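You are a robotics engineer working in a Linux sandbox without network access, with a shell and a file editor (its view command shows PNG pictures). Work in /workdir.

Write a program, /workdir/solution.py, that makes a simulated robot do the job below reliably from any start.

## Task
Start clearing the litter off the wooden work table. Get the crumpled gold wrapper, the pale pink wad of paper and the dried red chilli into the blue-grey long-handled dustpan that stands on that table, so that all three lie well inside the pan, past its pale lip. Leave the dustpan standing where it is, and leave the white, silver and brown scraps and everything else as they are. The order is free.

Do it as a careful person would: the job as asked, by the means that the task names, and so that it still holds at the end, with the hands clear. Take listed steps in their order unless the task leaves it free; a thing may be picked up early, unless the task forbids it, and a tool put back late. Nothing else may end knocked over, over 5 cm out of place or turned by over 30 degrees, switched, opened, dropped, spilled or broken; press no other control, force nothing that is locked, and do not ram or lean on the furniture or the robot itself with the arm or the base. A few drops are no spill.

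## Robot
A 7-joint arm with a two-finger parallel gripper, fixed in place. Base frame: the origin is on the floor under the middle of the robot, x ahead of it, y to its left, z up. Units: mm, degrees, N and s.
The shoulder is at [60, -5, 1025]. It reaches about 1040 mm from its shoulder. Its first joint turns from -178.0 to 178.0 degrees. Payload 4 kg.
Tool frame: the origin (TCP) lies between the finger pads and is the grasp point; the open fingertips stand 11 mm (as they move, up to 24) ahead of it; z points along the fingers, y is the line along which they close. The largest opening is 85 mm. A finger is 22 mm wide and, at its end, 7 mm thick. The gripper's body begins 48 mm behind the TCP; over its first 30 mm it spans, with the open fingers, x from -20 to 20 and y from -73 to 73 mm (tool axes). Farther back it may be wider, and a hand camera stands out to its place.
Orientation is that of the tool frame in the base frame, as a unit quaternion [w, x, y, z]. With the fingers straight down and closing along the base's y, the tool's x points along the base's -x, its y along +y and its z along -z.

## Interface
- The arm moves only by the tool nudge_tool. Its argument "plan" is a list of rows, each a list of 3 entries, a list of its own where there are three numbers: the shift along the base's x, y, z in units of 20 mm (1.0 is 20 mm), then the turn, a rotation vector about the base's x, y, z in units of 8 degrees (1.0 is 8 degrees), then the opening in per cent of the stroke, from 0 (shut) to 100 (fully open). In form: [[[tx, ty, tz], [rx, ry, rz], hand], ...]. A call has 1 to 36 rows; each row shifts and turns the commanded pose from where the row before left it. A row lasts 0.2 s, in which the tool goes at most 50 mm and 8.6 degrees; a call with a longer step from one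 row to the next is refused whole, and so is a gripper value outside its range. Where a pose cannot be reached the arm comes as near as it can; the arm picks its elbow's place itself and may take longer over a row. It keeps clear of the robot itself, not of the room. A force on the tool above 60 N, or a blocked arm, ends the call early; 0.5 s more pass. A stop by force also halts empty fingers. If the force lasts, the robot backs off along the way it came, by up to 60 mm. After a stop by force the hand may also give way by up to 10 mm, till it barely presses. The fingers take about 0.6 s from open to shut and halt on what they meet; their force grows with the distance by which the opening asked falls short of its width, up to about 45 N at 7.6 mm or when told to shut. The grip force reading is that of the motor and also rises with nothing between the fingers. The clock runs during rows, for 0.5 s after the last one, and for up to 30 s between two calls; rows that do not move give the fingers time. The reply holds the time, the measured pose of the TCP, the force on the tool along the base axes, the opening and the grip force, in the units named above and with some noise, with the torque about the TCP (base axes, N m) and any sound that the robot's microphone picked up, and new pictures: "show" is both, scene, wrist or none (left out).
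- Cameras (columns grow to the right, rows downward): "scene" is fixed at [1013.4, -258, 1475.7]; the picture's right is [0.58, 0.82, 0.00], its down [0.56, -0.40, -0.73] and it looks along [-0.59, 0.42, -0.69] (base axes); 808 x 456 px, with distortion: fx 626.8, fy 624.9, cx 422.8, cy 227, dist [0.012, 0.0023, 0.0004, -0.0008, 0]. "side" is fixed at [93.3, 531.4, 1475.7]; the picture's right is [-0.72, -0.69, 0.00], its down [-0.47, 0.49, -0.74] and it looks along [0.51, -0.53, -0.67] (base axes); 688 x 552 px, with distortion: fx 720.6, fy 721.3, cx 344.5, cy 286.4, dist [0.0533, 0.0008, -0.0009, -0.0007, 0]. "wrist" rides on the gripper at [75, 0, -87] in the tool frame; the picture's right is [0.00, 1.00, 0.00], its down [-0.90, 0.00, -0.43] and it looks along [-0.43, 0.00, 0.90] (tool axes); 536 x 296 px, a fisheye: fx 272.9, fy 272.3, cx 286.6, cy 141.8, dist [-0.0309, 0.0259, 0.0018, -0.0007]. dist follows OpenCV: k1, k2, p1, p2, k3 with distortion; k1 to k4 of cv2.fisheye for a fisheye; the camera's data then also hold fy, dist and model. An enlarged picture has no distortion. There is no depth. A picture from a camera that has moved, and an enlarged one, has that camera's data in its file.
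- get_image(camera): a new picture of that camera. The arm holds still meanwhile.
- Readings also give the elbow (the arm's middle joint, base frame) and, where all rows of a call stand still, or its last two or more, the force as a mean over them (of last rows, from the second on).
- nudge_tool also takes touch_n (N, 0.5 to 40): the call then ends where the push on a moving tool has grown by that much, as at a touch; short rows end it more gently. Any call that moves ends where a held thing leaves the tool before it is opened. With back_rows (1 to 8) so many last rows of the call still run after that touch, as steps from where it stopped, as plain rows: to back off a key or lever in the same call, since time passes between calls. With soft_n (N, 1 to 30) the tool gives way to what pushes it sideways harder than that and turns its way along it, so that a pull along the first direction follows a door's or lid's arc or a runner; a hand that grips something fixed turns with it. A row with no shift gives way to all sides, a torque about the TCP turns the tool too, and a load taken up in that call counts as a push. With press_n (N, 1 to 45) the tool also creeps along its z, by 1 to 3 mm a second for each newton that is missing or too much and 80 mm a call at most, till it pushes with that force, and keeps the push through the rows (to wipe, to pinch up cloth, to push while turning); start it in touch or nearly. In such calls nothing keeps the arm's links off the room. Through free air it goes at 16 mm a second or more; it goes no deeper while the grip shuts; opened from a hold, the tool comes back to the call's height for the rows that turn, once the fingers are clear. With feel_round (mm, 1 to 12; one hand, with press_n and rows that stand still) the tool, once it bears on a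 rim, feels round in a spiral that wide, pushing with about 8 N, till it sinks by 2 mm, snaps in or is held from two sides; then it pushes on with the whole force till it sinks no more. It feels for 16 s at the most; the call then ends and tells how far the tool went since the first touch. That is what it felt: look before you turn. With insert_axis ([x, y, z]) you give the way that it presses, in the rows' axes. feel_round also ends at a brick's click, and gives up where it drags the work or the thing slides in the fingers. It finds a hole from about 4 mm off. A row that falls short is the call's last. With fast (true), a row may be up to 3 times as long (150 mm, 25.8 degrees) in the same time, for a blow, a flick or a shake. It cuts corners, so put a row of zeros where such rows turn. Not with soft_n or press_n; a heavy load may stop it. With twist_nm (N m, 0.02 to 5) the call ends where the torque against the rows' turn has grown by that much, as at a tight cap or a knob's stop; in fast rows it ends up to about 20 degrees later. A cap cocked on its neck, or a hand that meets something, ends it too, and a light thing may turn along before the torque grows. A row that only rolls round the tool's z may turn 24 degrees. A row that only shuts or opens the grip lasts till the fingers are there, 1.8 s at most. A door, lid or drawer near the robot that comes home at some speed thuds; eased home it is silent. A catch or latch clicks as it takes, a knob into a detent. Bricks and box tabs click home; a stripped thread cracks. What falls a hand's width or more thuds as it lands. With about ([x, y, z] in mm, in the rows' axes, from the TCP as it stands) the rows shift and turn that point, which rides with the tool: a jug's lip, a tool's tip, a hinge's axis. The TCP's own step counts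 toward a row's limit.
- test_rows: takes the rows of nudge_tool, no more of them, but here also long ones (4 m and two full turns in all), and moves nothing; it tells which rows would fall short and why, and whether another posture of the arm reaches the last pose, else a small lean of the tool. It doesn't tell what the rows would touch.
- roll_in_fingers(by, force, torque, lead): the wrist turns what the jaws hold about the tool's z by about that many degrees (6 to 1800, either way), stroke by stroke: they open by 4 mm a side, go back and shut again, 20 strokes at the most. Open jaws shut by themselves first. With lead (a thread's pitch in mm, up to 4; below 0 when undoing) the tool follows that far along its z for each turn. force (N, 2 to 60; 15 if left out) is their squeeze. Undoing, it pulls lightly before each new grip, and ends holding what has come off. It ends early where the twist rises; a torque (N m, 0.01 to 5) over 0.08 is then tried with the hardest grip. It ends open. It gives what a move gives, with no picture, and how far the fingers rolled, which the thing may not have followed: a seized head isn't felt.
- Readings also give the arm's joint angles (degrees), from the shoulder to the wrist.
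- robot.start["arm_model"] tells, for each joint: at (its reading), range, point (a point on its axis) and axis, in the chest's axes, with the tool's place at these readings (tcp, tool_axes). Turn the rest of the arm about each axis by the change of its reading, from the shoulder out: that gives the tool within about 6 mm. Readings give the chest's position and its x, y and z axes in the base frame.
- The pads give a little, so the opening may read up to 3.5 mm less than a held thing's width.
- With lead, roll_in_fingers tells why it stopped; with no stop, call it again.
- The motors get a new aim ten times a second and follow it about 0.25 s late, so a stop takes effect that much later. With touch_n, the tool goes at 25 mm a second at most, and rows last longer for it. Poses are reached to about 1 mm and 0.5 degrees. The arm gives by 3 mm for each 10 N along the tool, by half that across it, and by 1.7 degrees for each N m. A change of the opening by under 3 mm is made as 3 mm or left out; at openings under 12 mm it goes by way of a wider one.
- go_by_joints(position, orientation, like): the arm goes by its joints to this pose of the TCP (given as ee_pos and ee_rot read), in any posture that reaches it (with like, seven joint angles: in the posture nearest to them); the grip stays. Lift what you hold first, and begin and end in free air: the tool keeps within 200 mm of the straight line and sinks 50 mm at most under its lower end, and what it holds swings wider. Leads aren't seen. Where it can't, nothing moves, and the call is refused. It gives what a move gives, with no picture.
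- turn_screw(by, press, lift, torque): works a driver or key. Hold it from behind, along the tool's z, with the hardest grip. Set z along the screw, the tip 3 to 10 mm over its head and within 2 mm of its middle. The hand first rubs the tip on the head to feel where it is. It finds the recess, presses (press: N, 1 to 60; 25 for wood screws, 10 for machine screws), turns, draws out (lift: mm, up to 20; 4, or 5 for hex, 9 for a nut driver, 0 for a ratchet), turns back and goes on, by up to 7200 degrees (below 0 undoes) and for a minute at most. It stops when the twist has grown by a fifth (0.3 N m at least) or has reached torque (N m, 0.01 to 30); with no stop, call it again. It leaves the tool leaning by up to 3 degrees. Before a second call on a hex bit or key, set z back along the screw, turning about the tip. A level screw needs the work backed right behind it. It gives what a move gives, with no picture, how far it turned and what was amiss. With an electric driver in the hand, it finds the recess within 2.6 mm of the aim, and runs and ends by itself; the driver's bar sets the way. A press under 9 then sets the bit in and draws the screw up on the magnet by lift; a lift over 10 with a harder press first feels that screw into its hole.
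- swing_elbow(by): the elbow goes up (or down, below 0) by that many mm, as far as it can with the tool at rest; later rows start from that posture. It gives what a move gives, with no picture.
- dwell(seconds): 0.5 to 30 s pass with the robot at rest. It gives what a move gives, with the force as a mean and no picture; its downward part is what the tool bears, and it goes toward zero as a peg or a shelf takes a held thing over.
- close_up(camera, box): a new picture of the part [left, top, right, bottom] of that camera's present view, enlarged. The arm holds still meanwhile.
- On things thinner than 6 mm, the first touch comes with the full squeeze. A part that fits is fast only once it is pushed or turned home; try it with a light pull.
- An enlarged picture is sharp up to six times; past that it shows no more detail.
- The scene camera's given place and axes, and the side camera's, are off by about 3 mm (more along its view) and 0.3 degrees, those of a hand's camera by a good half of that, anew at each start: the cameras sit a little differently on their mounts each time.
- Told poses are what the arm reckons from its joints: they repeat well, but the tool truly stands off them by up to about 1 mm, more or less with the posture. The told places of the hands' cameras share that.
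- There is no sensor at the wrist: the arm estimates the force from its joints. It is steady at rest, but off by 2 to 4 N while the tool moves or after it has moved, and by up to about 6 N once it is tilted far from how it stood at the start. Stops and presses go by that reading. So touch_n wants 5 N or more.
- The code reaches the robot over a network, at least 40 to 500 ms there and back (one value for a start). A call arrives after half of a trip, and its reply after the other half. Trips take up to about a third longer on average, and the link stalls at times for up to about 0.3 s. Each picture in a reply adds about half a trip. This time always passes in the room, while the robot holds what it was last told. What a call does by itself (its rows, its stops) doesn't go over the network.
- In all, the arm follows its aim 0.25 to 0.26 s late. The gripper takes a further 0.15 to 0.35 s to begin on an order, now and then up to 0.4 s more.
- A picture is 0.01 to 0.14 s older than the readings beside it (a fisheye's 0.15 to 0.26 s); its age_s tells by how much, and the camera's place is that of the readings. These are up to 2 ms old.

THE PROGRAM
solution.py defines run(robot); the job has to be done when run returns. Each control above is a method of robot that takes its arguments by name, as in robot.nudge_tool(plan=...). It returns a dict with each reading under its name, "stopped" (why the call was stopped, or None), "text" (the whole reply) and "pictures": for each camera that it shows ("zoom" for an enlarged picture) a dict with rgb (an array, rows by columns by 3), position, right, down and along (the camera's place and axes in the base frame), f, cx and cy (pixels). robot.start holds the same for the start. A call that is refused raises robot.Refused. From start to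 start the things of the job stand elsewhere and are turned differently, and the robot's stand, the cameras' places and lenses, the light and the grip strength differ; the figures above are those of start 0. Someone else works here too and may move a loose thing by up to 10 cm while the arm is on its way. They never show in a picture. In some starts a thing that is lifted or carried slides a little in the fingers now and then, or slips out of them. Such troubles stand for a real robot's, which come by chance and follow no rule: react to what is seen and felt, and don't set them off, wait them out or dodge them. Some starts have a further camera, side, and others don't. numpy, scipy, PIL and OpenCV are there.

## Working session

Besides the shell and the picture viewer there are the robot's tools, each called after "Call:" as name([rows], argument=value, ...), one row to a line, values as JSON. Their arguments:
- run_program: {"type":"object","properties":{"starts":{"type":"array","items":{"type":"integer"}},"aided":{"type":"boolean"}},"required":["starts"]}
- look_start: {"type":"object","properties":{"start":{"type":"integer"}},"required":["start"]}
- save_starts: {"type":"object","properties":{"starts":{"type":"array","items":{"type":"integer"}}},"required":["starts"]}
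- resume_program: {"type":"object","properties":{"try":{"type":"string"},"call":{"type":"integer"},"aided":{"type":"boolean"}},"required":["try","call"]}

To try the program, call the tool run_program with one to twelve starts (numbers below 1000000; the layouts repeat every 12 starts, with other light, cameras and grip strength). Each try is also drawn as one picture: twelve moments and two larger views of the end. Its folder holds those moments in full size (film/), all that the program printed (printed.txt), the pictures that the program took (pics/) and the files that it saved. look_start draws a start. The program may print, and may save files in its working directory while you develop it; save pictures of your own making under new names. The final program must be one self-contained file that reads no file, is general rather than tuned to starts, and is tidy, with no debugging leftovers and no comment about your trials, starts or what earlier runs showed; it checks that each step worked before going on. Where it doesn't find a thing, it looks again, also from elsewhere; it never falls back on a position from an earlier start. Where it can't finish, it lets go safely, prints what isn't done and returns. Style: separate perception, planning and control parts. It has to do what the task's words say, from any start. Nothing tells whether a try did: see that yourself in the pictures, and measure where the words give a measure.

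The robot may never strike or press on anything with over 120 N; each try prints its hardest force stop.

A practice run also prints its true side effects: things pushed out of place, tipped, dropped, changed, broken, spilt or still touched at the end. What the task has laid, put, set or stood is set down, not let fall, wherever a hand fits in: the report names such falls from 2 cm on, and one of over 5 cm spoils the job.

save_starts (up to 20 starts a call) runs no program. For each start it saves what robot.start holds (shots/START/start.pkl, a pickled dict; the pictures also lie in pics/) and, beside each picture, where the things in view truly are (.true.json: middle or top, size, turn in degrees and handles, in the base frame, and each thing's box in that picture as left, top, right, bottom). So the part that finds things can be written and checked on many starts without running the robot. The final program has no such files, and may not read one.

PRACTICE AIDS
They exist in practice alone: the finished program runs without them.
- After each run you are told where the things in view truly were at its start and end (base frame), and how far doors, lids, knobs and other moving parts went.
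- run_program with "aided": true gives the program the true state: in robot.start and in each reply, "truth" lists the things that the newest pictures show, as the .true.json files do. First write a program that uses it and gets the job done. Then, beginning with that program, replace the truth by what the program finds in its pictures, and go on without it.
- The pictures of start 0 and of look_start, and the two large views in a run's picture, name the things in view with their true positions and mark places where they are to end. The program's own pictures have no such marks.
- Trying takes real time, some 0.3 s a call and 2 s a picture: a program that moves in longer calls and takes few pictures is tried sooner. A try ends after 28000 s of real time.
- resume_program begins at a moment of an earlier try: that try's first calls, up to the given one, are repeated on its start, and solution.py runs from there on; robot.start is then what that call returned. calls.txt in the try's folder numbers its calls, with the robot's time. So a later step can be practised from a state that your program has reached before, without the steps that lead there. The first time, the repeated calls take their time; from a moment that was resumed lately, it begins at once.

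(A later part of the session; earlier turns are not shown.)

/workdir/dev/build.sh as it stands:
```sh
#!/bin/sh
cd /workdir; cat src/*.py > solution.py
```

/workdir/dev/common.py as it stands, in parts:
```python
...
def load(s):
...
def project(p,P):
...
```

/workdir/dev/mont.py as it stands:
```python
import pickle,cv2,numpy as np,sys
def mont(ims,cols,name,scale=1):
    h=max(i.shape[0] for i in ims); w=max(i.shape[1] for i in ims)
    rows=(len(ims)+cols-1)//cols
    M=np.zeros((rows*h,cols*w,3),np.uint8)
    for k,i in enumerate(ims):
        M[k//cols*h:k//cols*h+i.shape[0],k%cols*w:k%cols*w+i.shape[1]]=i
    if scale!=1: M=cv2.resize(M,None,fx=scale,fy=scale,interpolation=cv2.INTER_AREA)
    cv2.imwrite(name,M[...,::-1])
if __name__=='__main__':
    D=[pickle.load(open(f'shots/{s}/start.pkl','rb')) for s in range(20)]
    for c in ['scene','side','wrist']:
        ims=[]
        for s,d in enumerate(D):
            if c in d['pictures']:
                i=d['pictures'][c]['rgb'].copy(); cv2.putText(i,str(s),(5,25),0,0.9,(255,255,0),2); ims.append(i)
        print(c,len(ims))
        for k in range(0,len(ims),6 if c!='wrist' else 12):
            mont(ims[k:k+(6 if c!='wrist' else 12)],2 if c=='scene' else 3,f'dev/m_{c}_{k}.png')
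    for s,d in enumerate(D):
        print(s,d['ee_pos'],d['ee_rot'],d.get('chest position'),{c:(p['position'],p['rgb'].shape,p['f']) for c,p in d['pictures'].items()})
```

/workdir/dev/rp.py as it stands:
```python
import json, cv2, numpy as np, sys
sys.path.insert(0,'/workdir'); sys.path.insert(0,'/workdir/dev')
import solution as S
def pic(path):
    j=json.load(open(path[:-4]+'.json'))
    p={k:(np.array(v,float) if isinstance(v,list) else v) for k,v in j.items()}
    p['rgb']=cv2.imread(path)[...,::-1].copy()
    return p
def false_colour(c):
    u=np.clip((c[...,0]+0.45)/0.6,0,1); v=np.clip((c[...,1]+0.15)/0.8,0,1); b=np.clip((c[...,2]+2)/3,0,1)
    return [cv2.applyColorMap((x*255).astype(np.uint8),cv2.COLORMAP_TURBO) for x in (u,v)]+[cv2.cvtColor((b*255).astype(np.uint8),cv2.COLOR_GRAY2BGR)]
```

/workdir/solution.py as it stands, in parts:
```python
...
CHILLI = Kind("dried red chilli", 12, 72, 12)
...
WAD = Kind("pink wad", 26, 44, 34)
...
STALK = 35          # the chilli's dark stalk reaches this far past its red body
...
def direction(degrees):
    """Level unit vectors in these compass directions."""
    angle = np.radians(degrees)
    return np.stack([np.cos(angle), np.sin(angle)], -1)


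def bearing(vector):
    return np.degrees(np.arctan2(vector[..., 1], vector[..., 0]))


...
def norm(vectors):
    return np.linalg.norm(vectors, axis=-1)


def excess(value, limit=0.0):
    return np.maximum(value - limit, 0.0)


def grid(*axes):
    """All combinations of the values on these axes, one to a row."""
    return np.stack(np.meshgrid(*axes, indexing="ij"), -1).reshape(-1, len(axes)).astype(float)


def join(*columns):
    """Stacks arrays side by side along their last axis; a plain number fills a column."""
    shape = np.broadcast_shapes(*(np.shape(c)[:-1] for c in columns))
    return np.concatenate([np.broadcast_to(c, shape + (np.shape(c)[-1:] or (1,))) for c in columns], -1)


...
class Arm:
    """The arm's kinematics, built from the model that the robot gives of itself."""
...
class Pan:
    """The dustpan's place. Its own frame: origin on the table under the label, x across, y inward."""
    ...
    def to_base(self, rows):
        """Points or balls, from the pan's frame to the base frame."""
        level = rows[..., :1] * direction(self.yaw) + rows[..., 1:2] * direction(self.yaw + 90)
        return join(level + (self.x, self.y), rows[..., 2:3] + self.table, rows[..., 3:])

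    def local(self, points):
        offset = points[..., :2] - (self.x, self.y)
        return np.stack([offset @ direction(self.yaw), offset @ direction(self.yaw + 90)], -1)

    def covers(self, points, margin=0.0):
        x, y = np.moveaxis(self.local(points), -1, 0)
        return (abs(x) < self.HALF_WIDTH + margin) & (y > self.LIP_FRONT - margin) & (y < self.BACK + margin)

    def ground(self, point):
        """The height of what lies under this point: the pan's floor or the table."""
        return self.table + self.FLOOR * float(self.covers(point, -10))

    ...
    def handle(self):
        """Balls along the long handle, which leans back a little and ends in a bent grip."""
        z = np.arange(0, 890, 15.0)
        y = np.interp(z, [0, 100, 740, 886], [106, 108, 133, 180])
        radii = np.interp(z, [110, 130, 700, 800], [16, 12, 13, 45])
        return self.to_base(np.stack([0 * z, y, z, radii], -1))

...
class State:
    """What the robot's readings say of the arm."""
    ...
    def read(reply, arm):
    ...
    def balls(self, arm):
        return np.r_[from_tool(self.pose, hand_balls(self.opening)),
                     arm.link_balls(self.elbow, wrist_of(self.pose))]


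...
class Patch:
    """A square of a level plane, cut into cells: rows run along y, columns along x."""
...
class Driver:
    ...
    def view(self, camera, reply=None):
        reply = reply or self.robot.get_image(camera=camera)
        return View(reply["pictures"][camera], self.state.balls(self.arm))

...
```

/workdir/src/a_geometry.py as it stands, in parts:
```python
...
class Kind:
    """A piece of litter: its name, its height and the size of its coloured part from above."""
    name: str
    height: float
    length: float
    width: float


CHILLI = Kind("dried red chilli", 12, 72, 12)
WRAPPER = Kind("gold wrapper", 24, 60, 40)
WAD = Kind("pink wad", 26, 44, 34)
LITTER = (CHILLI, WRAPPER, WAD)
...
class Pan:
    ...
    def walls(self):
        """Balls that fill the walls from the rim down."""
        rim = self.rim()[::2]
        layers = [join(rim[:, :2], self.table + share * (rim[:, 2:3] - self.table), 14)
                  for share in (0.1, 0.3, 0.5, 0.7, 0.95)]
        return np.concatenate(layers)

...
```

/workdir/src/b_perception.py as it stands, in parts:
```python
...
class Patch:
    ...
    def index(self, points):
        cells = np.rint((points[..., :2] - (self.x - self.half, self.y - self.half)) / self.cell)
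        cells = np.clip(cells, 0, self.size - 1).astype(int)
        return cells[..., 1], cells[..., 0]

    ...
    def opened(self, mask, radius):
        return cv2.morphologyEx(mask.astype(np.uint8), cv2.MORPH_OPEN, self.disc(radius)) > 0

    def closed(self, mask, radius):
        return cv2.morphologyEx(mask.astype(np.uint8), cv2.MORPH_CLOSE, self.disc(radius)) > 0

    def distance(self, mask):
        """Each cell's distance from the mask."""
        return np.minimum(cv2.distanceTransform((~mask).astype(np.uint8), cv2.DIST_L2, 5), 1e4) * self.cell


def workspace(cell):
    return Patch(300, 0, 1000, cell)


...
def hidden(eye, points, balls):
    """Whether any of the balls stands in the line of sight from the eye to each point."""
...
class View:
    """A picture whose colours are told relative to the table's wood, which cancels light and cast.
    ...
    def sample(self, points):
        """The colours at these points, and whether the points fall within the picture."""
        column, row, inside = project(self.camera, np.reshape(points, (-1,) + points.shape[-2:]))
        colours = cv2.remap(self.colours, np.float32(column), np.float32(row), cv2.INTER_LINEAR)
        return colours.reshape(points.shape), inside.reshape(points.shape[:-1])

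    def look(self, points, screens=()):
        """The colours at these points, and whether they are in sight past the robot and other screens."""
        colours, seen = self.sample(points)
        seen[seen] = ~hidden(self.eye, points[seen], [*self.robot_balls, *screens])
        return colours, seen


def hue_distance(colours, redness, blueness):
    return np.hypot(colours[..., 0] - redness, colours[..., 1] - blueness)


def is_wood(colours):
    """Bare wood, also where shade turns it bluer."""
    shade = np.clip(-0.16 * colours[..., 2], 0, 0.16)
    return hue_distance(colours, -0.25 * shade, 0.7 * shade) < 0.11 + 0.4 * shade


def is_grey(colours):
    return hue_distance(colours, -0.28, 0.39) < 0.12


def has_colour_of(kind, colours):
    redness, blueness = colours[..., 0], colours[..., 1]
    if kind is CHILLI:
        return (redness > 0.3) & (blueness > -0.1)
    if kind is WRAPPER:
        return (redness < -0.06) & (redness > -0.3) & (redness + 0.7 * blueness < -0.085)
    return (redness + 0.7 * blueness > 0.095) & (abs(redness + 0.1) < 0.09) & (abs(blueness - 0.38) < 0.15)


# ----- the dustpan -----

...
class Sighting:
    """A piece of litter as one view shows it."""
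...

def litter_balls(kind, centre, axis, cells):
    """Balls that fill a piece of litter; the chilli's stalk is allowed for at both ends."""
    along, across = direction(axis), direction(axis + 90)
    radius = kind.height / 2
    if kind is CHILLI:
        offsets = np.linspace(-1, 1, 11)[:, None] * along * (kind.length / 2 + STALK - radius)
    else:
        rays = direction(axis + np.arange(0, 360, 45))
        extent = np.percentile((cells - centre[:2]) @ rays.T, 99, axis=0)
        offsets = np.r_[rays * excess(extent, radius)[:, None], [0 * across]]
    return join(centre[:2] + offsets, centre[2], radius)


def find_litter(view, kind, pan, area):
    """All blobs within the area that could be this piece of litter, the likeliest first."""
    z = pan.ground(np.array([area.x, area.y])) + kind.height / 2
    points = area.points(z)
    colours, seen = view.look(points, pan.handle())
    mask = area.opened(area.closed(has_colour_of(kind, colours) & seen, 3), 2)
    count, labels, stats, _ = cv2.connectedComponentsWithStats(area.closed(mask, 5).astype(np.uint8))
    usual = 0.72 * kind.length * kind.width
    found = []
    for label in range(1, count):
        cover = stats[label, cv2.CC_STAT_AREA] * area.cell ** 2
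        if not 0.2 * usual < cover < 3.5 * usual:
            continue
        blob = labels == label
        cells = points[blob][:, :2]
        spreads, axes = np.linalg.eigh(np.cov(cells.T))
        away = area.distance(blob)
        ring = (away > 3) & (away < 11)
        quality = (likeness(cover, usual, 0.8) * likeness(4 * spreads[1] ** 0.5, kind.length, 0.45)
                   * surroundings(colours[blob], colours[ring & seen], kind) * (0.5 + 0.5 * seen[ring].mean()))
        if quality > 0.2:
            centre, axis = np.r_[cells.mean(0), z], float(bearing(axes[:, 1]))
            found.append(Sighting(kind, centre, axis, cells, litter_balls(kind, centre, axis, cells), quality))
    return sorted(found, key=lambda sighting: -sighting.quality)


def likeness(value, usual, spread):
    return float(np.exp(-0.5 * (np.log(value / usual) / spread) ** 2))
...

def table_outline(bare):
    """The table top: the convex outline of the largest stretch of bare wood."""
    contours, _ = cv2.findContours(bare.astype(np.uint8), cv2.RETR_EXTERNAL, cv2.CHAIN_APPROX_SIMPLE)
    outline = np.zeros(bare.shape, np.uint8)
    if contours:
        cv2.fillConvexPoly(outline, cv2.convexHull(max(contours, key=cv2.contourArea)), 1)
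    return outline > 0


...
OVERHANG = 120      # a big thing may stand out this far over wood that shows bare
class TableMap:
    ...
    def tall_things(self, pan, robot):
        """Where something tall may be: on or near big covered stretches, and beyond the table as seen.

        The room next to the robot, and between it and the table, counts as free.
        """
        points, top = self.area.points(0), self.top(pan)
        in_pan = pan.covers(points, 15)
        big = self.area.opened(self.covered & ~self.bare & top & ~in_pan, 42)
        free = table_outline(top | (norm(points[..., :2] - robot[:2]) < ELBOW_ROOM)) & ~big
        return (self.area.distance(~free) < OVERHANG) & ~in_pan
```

View /tmp/a.png

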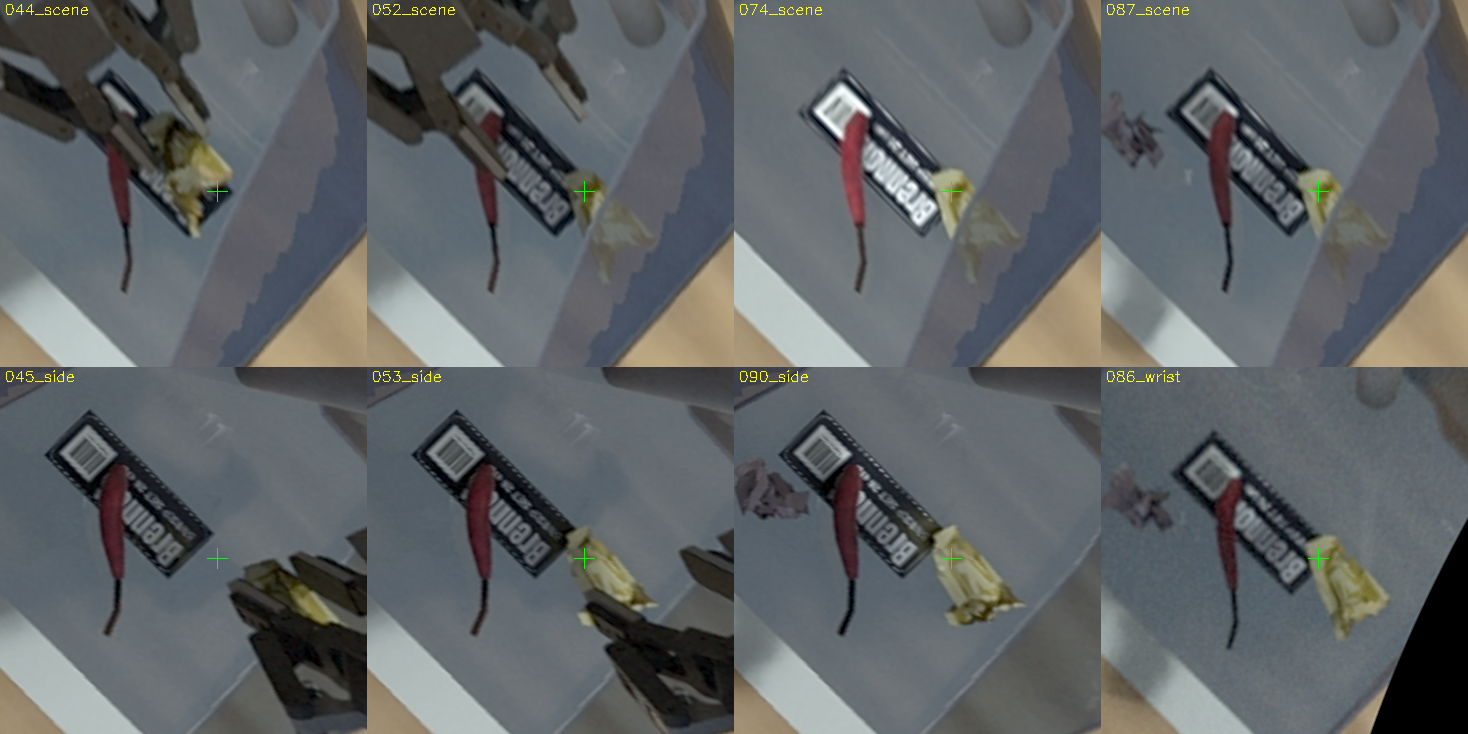

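```bash
cd /workdir; cp -r src /tmp/src_v1; python3 - <<'EOF'
p='/workdir/src/b_perception.py'; s=open(p).read()

s=s.replace('''    return (redness + 0.7 * blueness > 0.095) & (abs(redness + 0.1) < 0.09) & (abs(blueness - 0.38) < 0.15)
''','''    return (redness + 0.7 * blueness > 0.095) & (hue_distance(colours, *pink(colours), 0.6) < 0.1)
''')
s=s.replace('''def hue_distance(colours, redness, blueness):
    return np.hypot(colours[..., 0] - redness, colours[..., 1] - blueness)
''','''def hue_distance(colours, redness, blueness, blue_weight=1.0):
    return np.hypot(colours[..., 0] - redness, blue_weight * (colours[..., 1] - blueness))
''')
s=s.replace('''def has_colour_of(''','''def pink(colours):
    """The wad's redness and blueness at these brightnesses; shade turns it bluer."""
    shade = np.clip(-colours[..., 2] - 0.3, 0, 1)
    return -0.11 - 0.03 * shade, 0.39 + 0.1 * shade


def has_colour_of(''')
i=s.index('def litter_balls('); j=s.index('def table_outline(')
s=s[:i]+'''def litter_balls(kind, centre, axis, cells):
    """Balls that fill a piece of litter; the chilli's stalk is allowed for at both ends."""
    radius = kind.height / 2
    if kind is CHILLI:
        offsets = np.linspace(-1, 1, 11)[:, None] * direction(axis) * (kind.length / 2 + STALK - radius)
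    else:
        rays = direction(axis + np.arange(0, 360, 45))
        extent = np.percentile((cells - centre[:2]) @ rays.T, 99, axis=0)
        offsets = np.r_[rays * excess(extent, radius)[:, None], [[0, 0]]]
    return join(centre[:2] + offsets, centre[2], radius)


def blobs(area, mask, least, most):
    """The connected parts of a mask, cleared of specks and cracks, that cover so many square mm."""
    mask = area.closed(area.opened(area.closed(mask, 3), 2), 5)
    count, labels, stats, _ = cv2.connectedComponentsWithStats(mask.astype(np.uint8))
    return [labels == i for i in range(1, count) if least < stats[i, cv2.CC_STAT_AREA] * area.cell ** 2 < most]


def without_sheen(area, blob, colours):
    """The cells of a blob that stand out from its surroundings nearly as much as its core does."""
    contrast = hue_distance(colours, *np.median(colours[area.ring(blob, 6, 20)], 0)[:2])
    return area.opened(blob & (contrast > 0.68 * np.percentile(contrast[blob], 88)), 1.5)


def find_litter(view, kind, pan, area):
    """All blobs within the area that could be this piece of litter, the likeliest first."""
    z = pan.ground(np.array([area.x, area.y])) + kind.height / 2
    points = area.points(z)
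    colours, seen = view.look(points, pan.handle())
    mask = has_colour_of(kind, colours) & seen
    usual = 0.72 * kind.length * kind.width
    if kind is WAD:
        mask = np.any([seen & False, *(without_sheen(area, blob, colours)
                                       for blob in blobs(area, mask, 0.2 * usual, 12 * usual))], 0)
    found = []
    for blob in blobs(area, mask, 0.2 * usual, 3.5 * usual):
        cells, ring = points[blob][:, :2], area.ring(blob, 3, 11)
        spreads, axes = np.linalg.eigh(np.cov(cells.T))
        centre, axis = np.r_[cells.mean(0), z], float(bearing(axes[:, 1]))
        around = colours[ring & seen]
        if len(around) < 10:
            continue
        quality = (likeness(len(cells) * area.cell ** 2, usual, 0.8) * likeness(4 * spreads[1] ** 0.5, kind.length, 0.45)
                   * min(np.mean(is_wood(around) | is_grey(around)) / 0.6, 1) * (0.5 + 0.5 * seen[ring].mean()))
        if kind is WAD:
            quality *= wad_likeness(colours[blob], around, pan.covers(centre))
        if quality > 0.2:
            found.append(Sighting(kind, centre, axis, cells, litter_balls(kind, centre, axis, cells), quality))
    return sorted(found, key=lambda sighting: -sighting.quality)


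def likeness(value, usual, spread):
    return float(np.exp(-0.5 * (np.log(value / usual) / spread) ** 2))


def wad_likeness(inside, around, in_pan):
    """The wad is redder than white or silver, creased, and unlike a sheen it has a sharp edge."""
    colour = np.median(inside, 0)
    edge = hue_distance(colour, *np.median(around, 0)[:2]) / (0.16 if in_pan else 0.4)
    creases = np.subtract(*np.percentile(inside[:, 2], [85, 30]))
    return float(np.interp(hue_distance(colour, *pink(colour), 0.7), [0.05, 0.1], [1, 0])
                 * np.interp(edge, [0.35, 0.65], [0, 1]) * np.interp(creases, [0.06, 0.15], [0, 1]))


'''+s[j:]
s=s.replace('''    def distance(self, mask):
        """Each cell's distance from the mask."""
        return np.minimum(cv2.distanceTransform((~mask).astype(np.uint8), cv2.DIST_L2, 5), 1e4) * self.cell
''','''    def distance(self, mask):
        """Each cell's distance from the mask."""
        return np.minimum(cv2.distanceTransform((~mask).astype(np.uint8), cv2.DIST_L2, 5), 1e4) * self.cell

    def ring(self, mask, near, far):
        distance = self.distance(mask)
        return (distance > near) & (distance < far)
''')
s=s.replace('''    return hue_distance(colours, -0.28, 0.39) < 0.12
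''','''    """The pan, or something white, also where shade turns it bluer."""
    shade = np.clip(-colours[..., 2] - 0.2, 0, 0.4)
    return hue_distance(colours, -0.28 - 0.15 * shade, 0.39 + 0.15 * shade) < 0.12
''')
s=s.replace('''        return (self.area.distance(~free) < OVERHANG) & ~in_pan''','''        return (~free | (self.area.distance(~free & self.covered) < OVERHANG)) & ~in_pan''')
open(p,'w').write(s)
EOF
sh dev/build.sh
cat > dev/t_perc.py <<'EOF'
import sys,time; sys.path.insert(0,'/workdir/dev')
from common import *
import solution as S
from multiprocessing import Pool
np.set_printoptions(precision=1,suppress=True,linewidth=200)
N={S.CHILLI:'dried chilli',S.WRAPPER:'toffee wrapper',S.WAD:'paper wad'}
def one(s):
    d,T=load(s); arm=S.Arm(d); st=S.State.read(d,arm); tp=S.Pan(*T['pan']['top'][:2],780,T['pan']['yaw'])
    out=[]
    V={c:S.View(d['pictures'][c],st.balls(arm)) for c in ['scene','side','wrist']}
    for c,v in V.items():
        for k in S.LITTER:
            F=[f for f in S.find_litter(v,k,tp,S.workspace(2.5)) if np.linalg.norm(f.centre[:2]-arm.shoulder[:2])<950]
            if N[k] not in T: continue
            tc=np.array(T[N[k]]['centre'],float)
            vis=v.look(tc+S.grid([-20,0,20],[-20,0,20],[0]),tp.handle())[1].mean()
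            e=[np.linalg.norm(f.centre[:2]-tc[:2]) for f in F]
            q=max([f.quality for x,f in zip(e,F) if x<30],default=0)
            out.append((s,c,k.name,vis,q,min(e,default=99),[(tp.local(f.centre).round().tolist(),round(f.quality,2)) for x,f in zip(e,F) if x>=30]))
    return out
if __name__=='__main__':
    R=sum(Pool(2).map(one,eval(sys.argv[1])),[])
    for k in S.LITTER:
        for c in ['scene','side','wrist']:
            r=[x for x in R if x[1]==c and x[2]==k.name and x[3]>0.99]
            print(k.name,c,len(r),'q pct',np.percentile([x[4] for x in r],[0,10,50])*100,'err',np.percentile([x[5] for x in r if x[4]>0],[50,100]),'weak',[(x[0],round(x[4],2)) for x in r if x[4]<0.5])
    print('FP',[(x[0],x[1],x[2][:5],x[6]) for x in R if x[6]])
EOF
time python3 dev/t_perc.py "range(60)" | cut -c1-2500
```

```text
dried red chilli scene 60 q pct [ 0.  79.3 92.2] err [19.2 28.3] weak [(12, 0)]
dried red chilli side 60 q pct [58.3 80.8 95.2] err [19.  25.7] weak []
dried red chilli wrist 42 q pct [86.9 92.3 97.7] err [20.1 26. ] weak []
gold wrapper scene 60 q pct [42.3 92.  97.6] err [ 7.9 24.6] weak [(45, np.float64(0.42))]
gold wrapper side 60 q pct [39.6 92.7 98.3] err [ 8.  25.1] weak [(45, np.float64(0.4))]
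gold wrapper wrist 22 q pct [90.  94.5 98.3] err [ 7.8 15.6] weak []
pink wad scene 59 q pct [ 0.  88.9 96.1] err [ 5.  12.8] weak [(14, 0)]
pink wad side 60 q pct [ 0.  84.9 95.1] err [ 5.1 16.7] weak [(38, 0)]
pink wad wrist 24 q pct [57.1 90.7 97. ] err [4.6 8.7] weak []
FP [(2, 'scene', 'gold ', [([-423.0, 81.0], np.float64(0.28))]), (3, 'side', 'pink ', [([102.0, -3.0], np.float64(0.25))]), (8, 'scene', 'gold ', [([-251.0, -1260.0], np.float64(0.47)), ([-209.0, -1542.0], np.float64(0.4)), ([-206.0, -1265.0], np.float64(0.28)), ([-207.0, -1365.0], np.float64(0.2))]), (12, 'scene', 'dried', [([26.0, -247.0], np.float64(0.84))]), (15, 'scene', 'gold ', [([-473.0, -216.0], np.float64(0.93))]), (20, 'scene', 'pink ', [([119.0, 66.0], np.float64(0.32))]), (21, 'scene', 'gold ', [([-416.0, -116.0], np.float64(0.27))]), (21, 'side', 'pink ', [([90.0, 102.0], np.float64(0.59))]), (22, 'scene', 'gold ', [([-267.0, -841.0], np.float64(0.38)), ([-255.0, -891.0], np.float64(0.24))]), (26, 'side', 'pink ', [([59.0, 107.0], np.float64(0.25))]), (31, 'side', 'pink ', [([122.0, 104.0], np.float64(0.34))]), (37, 'scene', 'pink ', [([14.0, 116.0], np.float64(0.5))]), (41, 'wrist', 'dried', [([185.0, -132.0], np.float64(0.64))]), (44, 'side', 'gold ', [([-408.0, 77.0], np.float64(0.29))]), (47, 'scene', 'pink ', [([-75.0, 197.0], np.float64(0.29))]), (47, 'side', 'gold ', [([-417.0, -506.0], np.float64(0.51))]), (52, 'scene', 'gold ', [([133.0, -1487.0], np.float64(0.63)), ([121.0, -1422.0], np.float64(0.39))])]
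real	2m37.062s
user	4m53.456s
sys	0m9.746s
```

```bash
cd /workdir; cat > dev/t7.py <<'EOF'
from common import *
import solution as S
from rp import false_colour
rows=[]
for s,c,k,loc in ((14,'scene',S.WAD,None),(38,'side',S.WAD,None),(15,'scene',S.WRAPPER,(-473,-216)),(45,'scene',S.WRAPPER,None),(41,'wrist',S.CHILLI,(185,-132)),(21,'side',S.WAD,(90,102))):
    d,T=load(s); arm=S.Arm(d); st=S.State.read(d,arm); tp=S.Pan(*T['pan']['top'][:2],780,T['pan']['yaw'])
    N={S.CHILLI:'dried chilli',S.WRAPPER:'toffee wrapper',S.WAD:'paper wad'}
    cen=T[N[k]]['centre'][:2] if loc is None else tp.to_base(np.array([*loc,0.]))[:2]
    p=d['pictures'][c]; v=S.View(p,st.balls(arm))
    area=S.Patch(*cen,90,1); pts=area.points(793); col,seen=v.look(pts,tp.handle())
    cc,rr,_=S.project(p,pts)
    rgb=cv2.remap(p['rgb'],np.float32(cc),np.float32(rr),cv2.INTER_CUBIC)[...,::-1]
    m=S.has_colour_of(k,col)
    rows.append(np.hstack([rgb,*false_colour(col),np.dstack([m*255,m*255,(~seen)*255]).astype(np.uint8)]))
    dd=S.norm(pts[...,:2]-cen); print(s,np.median(col[dd<10],0).round(2), T[N[k]]['centre'], np.round(cen))
cv2.imwrite('/tmp/a.png',np.vstack(rows))
EOF
python3 dev/t7.py
```

```text
14 [-0.13  0.39  0.17] [604.0, -95.0, 793.0] [604. -95.]
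38 [-0.07  0.37 -0.68] [604.0, -95.0, 793.0] [604. -95.]
15 [-0.29  0.3  -0.13] [333.0, 62.0, 791.0] [464. 203.]
45 [-0.05 -0.07 -0.71] [103.0, 357.0, 791.0] [103. 357.]
41 [ 0.72  0.28 -0.88] [669.0, 137.0, 786.0] [638. 137.]
21 [-0.15  0.44 -0.92] [713.0, -178.0, 793.0] [737. 369.]
```

View /tmp/a.png

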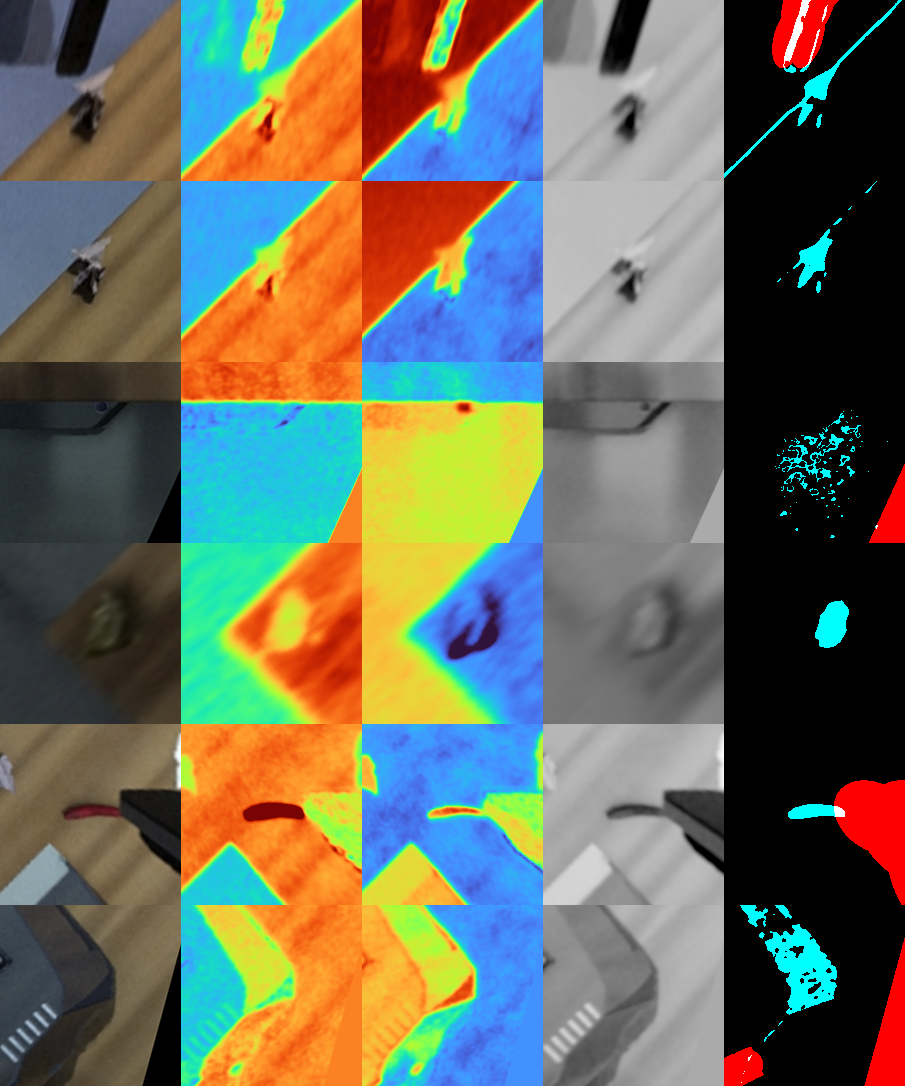

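```bash
cd /workdir; python3 - <<'EOF'
p='/workdir/src/a_geometry.py'; s=open(p).read()
s=s.replace('''    """A piece of litter: its name, its height and the size of its coloured part from above."""
    name: str
    height: float
    length: float
    width: float
''','''    """A piece of litter: its height, the size of its coloured part from above, and its hue (see View)."""
    name: str
    height: float
    length: float
    width: float
    hue: tuple
''')
s=s.replace('12, 72, 12)','12, 72, 12, (0.6, 0.3))').replace('24, 60, 40)','24, 60, 40, (-0.13, -0.08))').replace('26, 44, 34)','26, 44, 34, (-0.11, 0.39))')
open(p,'w').write(s)

p='/workdir/src/b_perception.py'; s=open(p).read()
i=s.index('def hue_distance('); j=s.index('# ----- the dustpan -----')
s=s[:i]+'''WOOD_HUE = (0.0, 0.0)
GREY_HUE = (-0.28, 0.39)    # of the pan, and of anything white


def hue_distance(colours, hue, blue_weight=1.0):
    return np.hypot(colours[..., 0] - hue[0], blue_weight * (colours[..., 1] - hue[1]))


def shaded(hue, colours, start, span, change):
    """The hue at these brightnesses: from a given darkness on, the room's bluer light takes over."""
    shade = np.clip((-colours[..., 2] - start) / span, 0, 1)
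    return hue[0] + shade * change[0], hue[1] + shade * change[1]


def is_wood(colours):
    slack = np.clip(-0.064 * colours[..., 2], 0, 0.064)
    return hue_distance(colours, shaded(WOOD_HUE, colours, 0, 1, (-0.04, 0.11))) < 0.11 + slack


def is_grey(colours):
    return hue_distance(colours, shaded(GREY_HUE, colours, 0.2, 0.4, (-0.06, 0.06))) < 0.12


def off_pink(colours):
    return hue_distance(colours, shaded(WAD.hue, colours, 0.3, 1, (-0.03, 0.1)), 0.6)


def has_colour_of(kind, colours):
    redness, blueness = colours[..., 0], colours[..., 1]
    if kind is CHILLI:
        return (redness > 0.3) & (blueness > -0.1)
    if kind is WRAPPER:
        return (redness < -0.06) & (redness > -0.3) & (redness + 0.7 * blueness < -0.085)
    return (redness + 0.7 * blueness > 0.095) & (off_pink(colours) < 0.1)


'''+s[j:]
i=s.index('def without_sheen('); j=s.index('def table_outline(')
s=s[:i]+'''def find_litter(view, kind, pan, area):
    """All blobs within the area that could be this piece of litter, the likeliest first."""
    points = area.points(pan.ground(np.array([area.x, area.y])) + kind.height / 2)
    colours, seen = view.sample(points)
    mask = has_colour_of(kind, colours) & seen
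    seen &= area.distance(area.opened(mask, 2)) < 20
    seen[seen] = view.look(points[seen], np.r_[pan.handle(), pan.walls() - (0, 0, 6, 4)])[1] if seen.any() else False
    mask &= seen
    usual = 0.72 * kind.length * kind.width
    if kind is WAD:
        # In shade the varnish has a pinkish sheen, which is less blue than the wad next to it.
        for blob in blobs(area, mask, 0.2 * usual, np.inf):
            mask &= ~blob | (colours[..., 1] > 0.72 * np.percentile(colours[blob, 1], 80))
    found = []
    for blob in blobs(area, mask, 0.2 * usual, 3.5 * usual):
        cells, ring = points[blob][:, :2], area.ring(blob, 3, 11)
        centre = points[blob].mean(0)
        spreads, axes = np.linalg.eigh(np.cov(cells.T))
        quality = (likeness(len(cells) * area.cell ** 2, usual, 0.8) * likeness(4 * spreads[1] ** 0.5, kind.length, 0.45)
                   * colour_likeness(kind, colours[blob], colours[ring & seen], pan.covers(centre))
                   * (0.5 + 0.5 * seen[ring].mean()))
        if quality > 0.2:
            axis = float(bearing(axes[:, 1]))
            found.append(Sighting(kind, centre, axis, cells, litter_balls(kind, centre, axis, cells), quality))
    return sorted(found, key=lambda sighting: -sighting.quality)


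def likeness(value, usual, spread):
    return float(np.exp(-0.5 * (np.log(value / usual) / spread) ** 2))


def colour_likeness(kind, inside, around, in_pan):
    """How much a blob looks like this piece on the table or in the pan, not a sheen or something beyond."""
    if len(around) < 10:
        return 0.0
    colour = np.median(inside, 0)
    contrast = hue_distance(np.array(kind.hue), GREY_HUE if in_pan else WOOD_HUE)
    like = (np.interp(np.median(hue_distance(around, colour)) / contrast, [0.3, 0.6], [0, 1])
            * np.interp(np.mean(is_wood(around) | is_grey(around)), [0, 0.5], [0, 1]))
    if kind is WAD:
        # White and silver scraps are less red, and a glaring flat scrap has no creases.
        creases = np.subtract(*np.percentile(inside[:, 2], [85, 30]))
        like *= np.interp(off_pink(colour), [0.05, 0.1], [1, 0]) * np.interp(creases, [0.06, 0.15], [0, 1])
    return float(like)


'''+s[j:]
s=s.replace('''        column, row, inside = project(self.camera, np.reshape(points, (-1,) + points.shape[-2:]))
        colours = cv2.remap(self.colours, np.float32(column), np.float32(row), cv2.INTER_LINEAR)
        return colours.reshape(points.shape), inside.reshape(points.shape[:-1])

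    def look(self, points, screens=()):
        """The colours at these points, and whether they are in sight past the robot and other screens."""
        colours, seen = self.sample(points)
        seen[seen] = ~hidden(self.eye, points[seen], [*self.robot_balls, *screens])
        return colours, seen
''','''        column, row, inside = project(self.camera, np.reshape(points, (-1,) + points.shape[-2:]))
        colours = cv2.remap(self.colours, np.float32(column), np.float32(row), cv2.INTER_LINEAR)
        return colours.reshape(points.shape), inside.reshape(points.shape[:-1])

    def in_sight(self, points, screens=()):
        """Whether these points are in sight past the robot and other screens."""
        return ~hidden(self.eye, points, [*self.robot_balls, *screens])

    def look(self, points, screens=()):
        """The colours at these points, and whether they are in the picture and in sight."""
        colours, seen = self.sample(points)
        seen[seen] = self.in_sight(points[seen], screens)
        return colours, seen
''')
s=s.replace("seen[seen] = view.look(points[seen], np.r_[pan.handle(), pan.walls() - (0, 0, 6, 4)])[1] if seen.any() else False","seen[seen] = view.in_sight(points[seen], np.r_[pan.handle(), pan.walls() - (0, 0, 6, 4)])")
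open(p,'w').write(s)
EOF
sh dev/build.sh; sed -i 's/round(f.quality,2)/round(float(f.quality),2)/; s/round(x\[4\],2)/round(float(x[4]),2)/' dev/t_perc.py; time python3 dev/t_perc.py "range(60)" | cut -c1-2500
```

```text
dried red chilli scene 60 q pct [ 0.  79.3 92.2] err [19.2 28.3] weak [(12, 0.0)]
dried red chilli side 60 q pct [68.5 80.8 95.2] err [19.  25.7] weak []
dried red chilli wrist 42 q pct [86.9 92.3 97.8] err [20.1 26. ] weak []
gold wrapper scene 60 q pct [50.8 92.  97.6] err [ 7.9 24.6] weak []
gold wrapper side 60 q pct [46.4 93.8 98.3] err [ 8.  25.1] weak [(45, 0.46)]
gold wrapper wrist 22 q pct [90.  94.5 98.3] err [ 7.8 15.6] weak []
pink wad scene 59 q pct [50.1 89.5 96.4] err [ 5.  12.4] weak []
pink wad side 60 q pct [78.6 88.  95.4] err [ 5.5 16.9] weak []
pink wad wrist 24 q pct [84.6 91.6 96.7] err [4.9 8.8] weak []
FP [(1, 'scene', 'pink ', [([612.0, -1242.0], 0.26), ([578.0, -1141.0], 0.24)]), (3, 'side', 'pink ', [([350.0, -417.0], 0.29)]), (4, 'scene', 'pink ', [([562.0, -905.0], 0.31), ([702.0, -911.0], 0.28), ([-29.0, 229.0], 0.24)]), (4, 'side', 'pink ', [([-183.0, -958.0], 0.37), ([-85.0, 182.0], 0.27)]), (5, 'scene', 'pink ', [([-76.0, 187.0], 0.27)]), (6, 'scene', 'pink ', [([-64.0, 250.0], 0.39)]), (7, 'side', 'pink ', [([91.0, -239.0], 0.58)]), (8, 'scene', 'gold ', [([-251.0, -1260.0], 0.49), ([-209.0, -1542.0], 0.47), ([-206.0, -1265.0], 0.32), ([-207.0, -1365.0], 0.24)]), (8, 'scene', 'pink ', [([-566.0, -959.0], 0.32)]), (11, 'scene', 'pink ', [([-169.0, -782.0], 0.22)]), (12, 'scene', 'dried', [([26.0, -247.0], 0.84)]), (16, 'scene', 'pink ', [([-80.0, 249.0], 0.32), ([-80.0, 289.0], 0.24)]), (17, 'side', 'pink ', [([-265.0, -406.0], 0.26)]), (19, 'scene', 'pink ', [([105.0, -206.0], 0.53)]), (22, 'scene', 'gold ', [([-265.0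, -839.0], 0.31), ([-255.0, -890.0], 0.26)]), (25, 'scene', 'pink ', [([-33.0, 204.0], 0.37)]), (26, 'scene', 'pink ', [([-72.0, -1039.0], 0.2)]), (31, 'scene', 'pink ', [([296.0, 1223.0], 0.33)]), (31, 'side', 'pink ', [([87.0, -237.0], 0.21)]), (31, 'wrist', 'pink ', [([1.0, 133.0], 0.35)]), (34, 'scene', 'pink ', [([221.0, -1100.0], 0.43), ([138.0, -1048.0], 0.24)]), (38, 'scene', 'pink ', [([-84.0, 253.0], 0.31)]), (39, 'scene', 'pink ', [([-437.0, -740.0], 0.26)]), (39, 'side', 'pink ', [([-78.0, 282.0], 0.64)]), (41, 'wrist', 'dried', [([185.0, -132.0], 0.64)]), (43, 'scene', 'pink ', [([88.0, 821.0], 0.28)]), (46, 'scene', 'pink ', [([-78.0, 189.0], 0.38), ([-54.0, -432.0], 0.29)]), (47, 'scene', 'pink ', [([-74.0, 192.0], 0.72), ([-68.0, 247.0], 0.43)]), (47, 'side', 'gold ', [([-417.0, -506.0], 0.49)]), (52, 'scene', 'gold ', [([133.0, -1487.0], 0.74), ([121.0, -1422.0], 0.44), ([-13.0, -1198.0], 0.22)]), (54, 'scene', 'pink ', [([-127.0, -916.0], 0.23)]), (55, 'wrist', 'pink ', [([7.0, 131.0], 0.28)]), (57, 'side', 'pink ', [([-195.0, -1471.0], 0.33)])]
real	0m56.900s
user	1m40.699s
sys	0m7.491s
```

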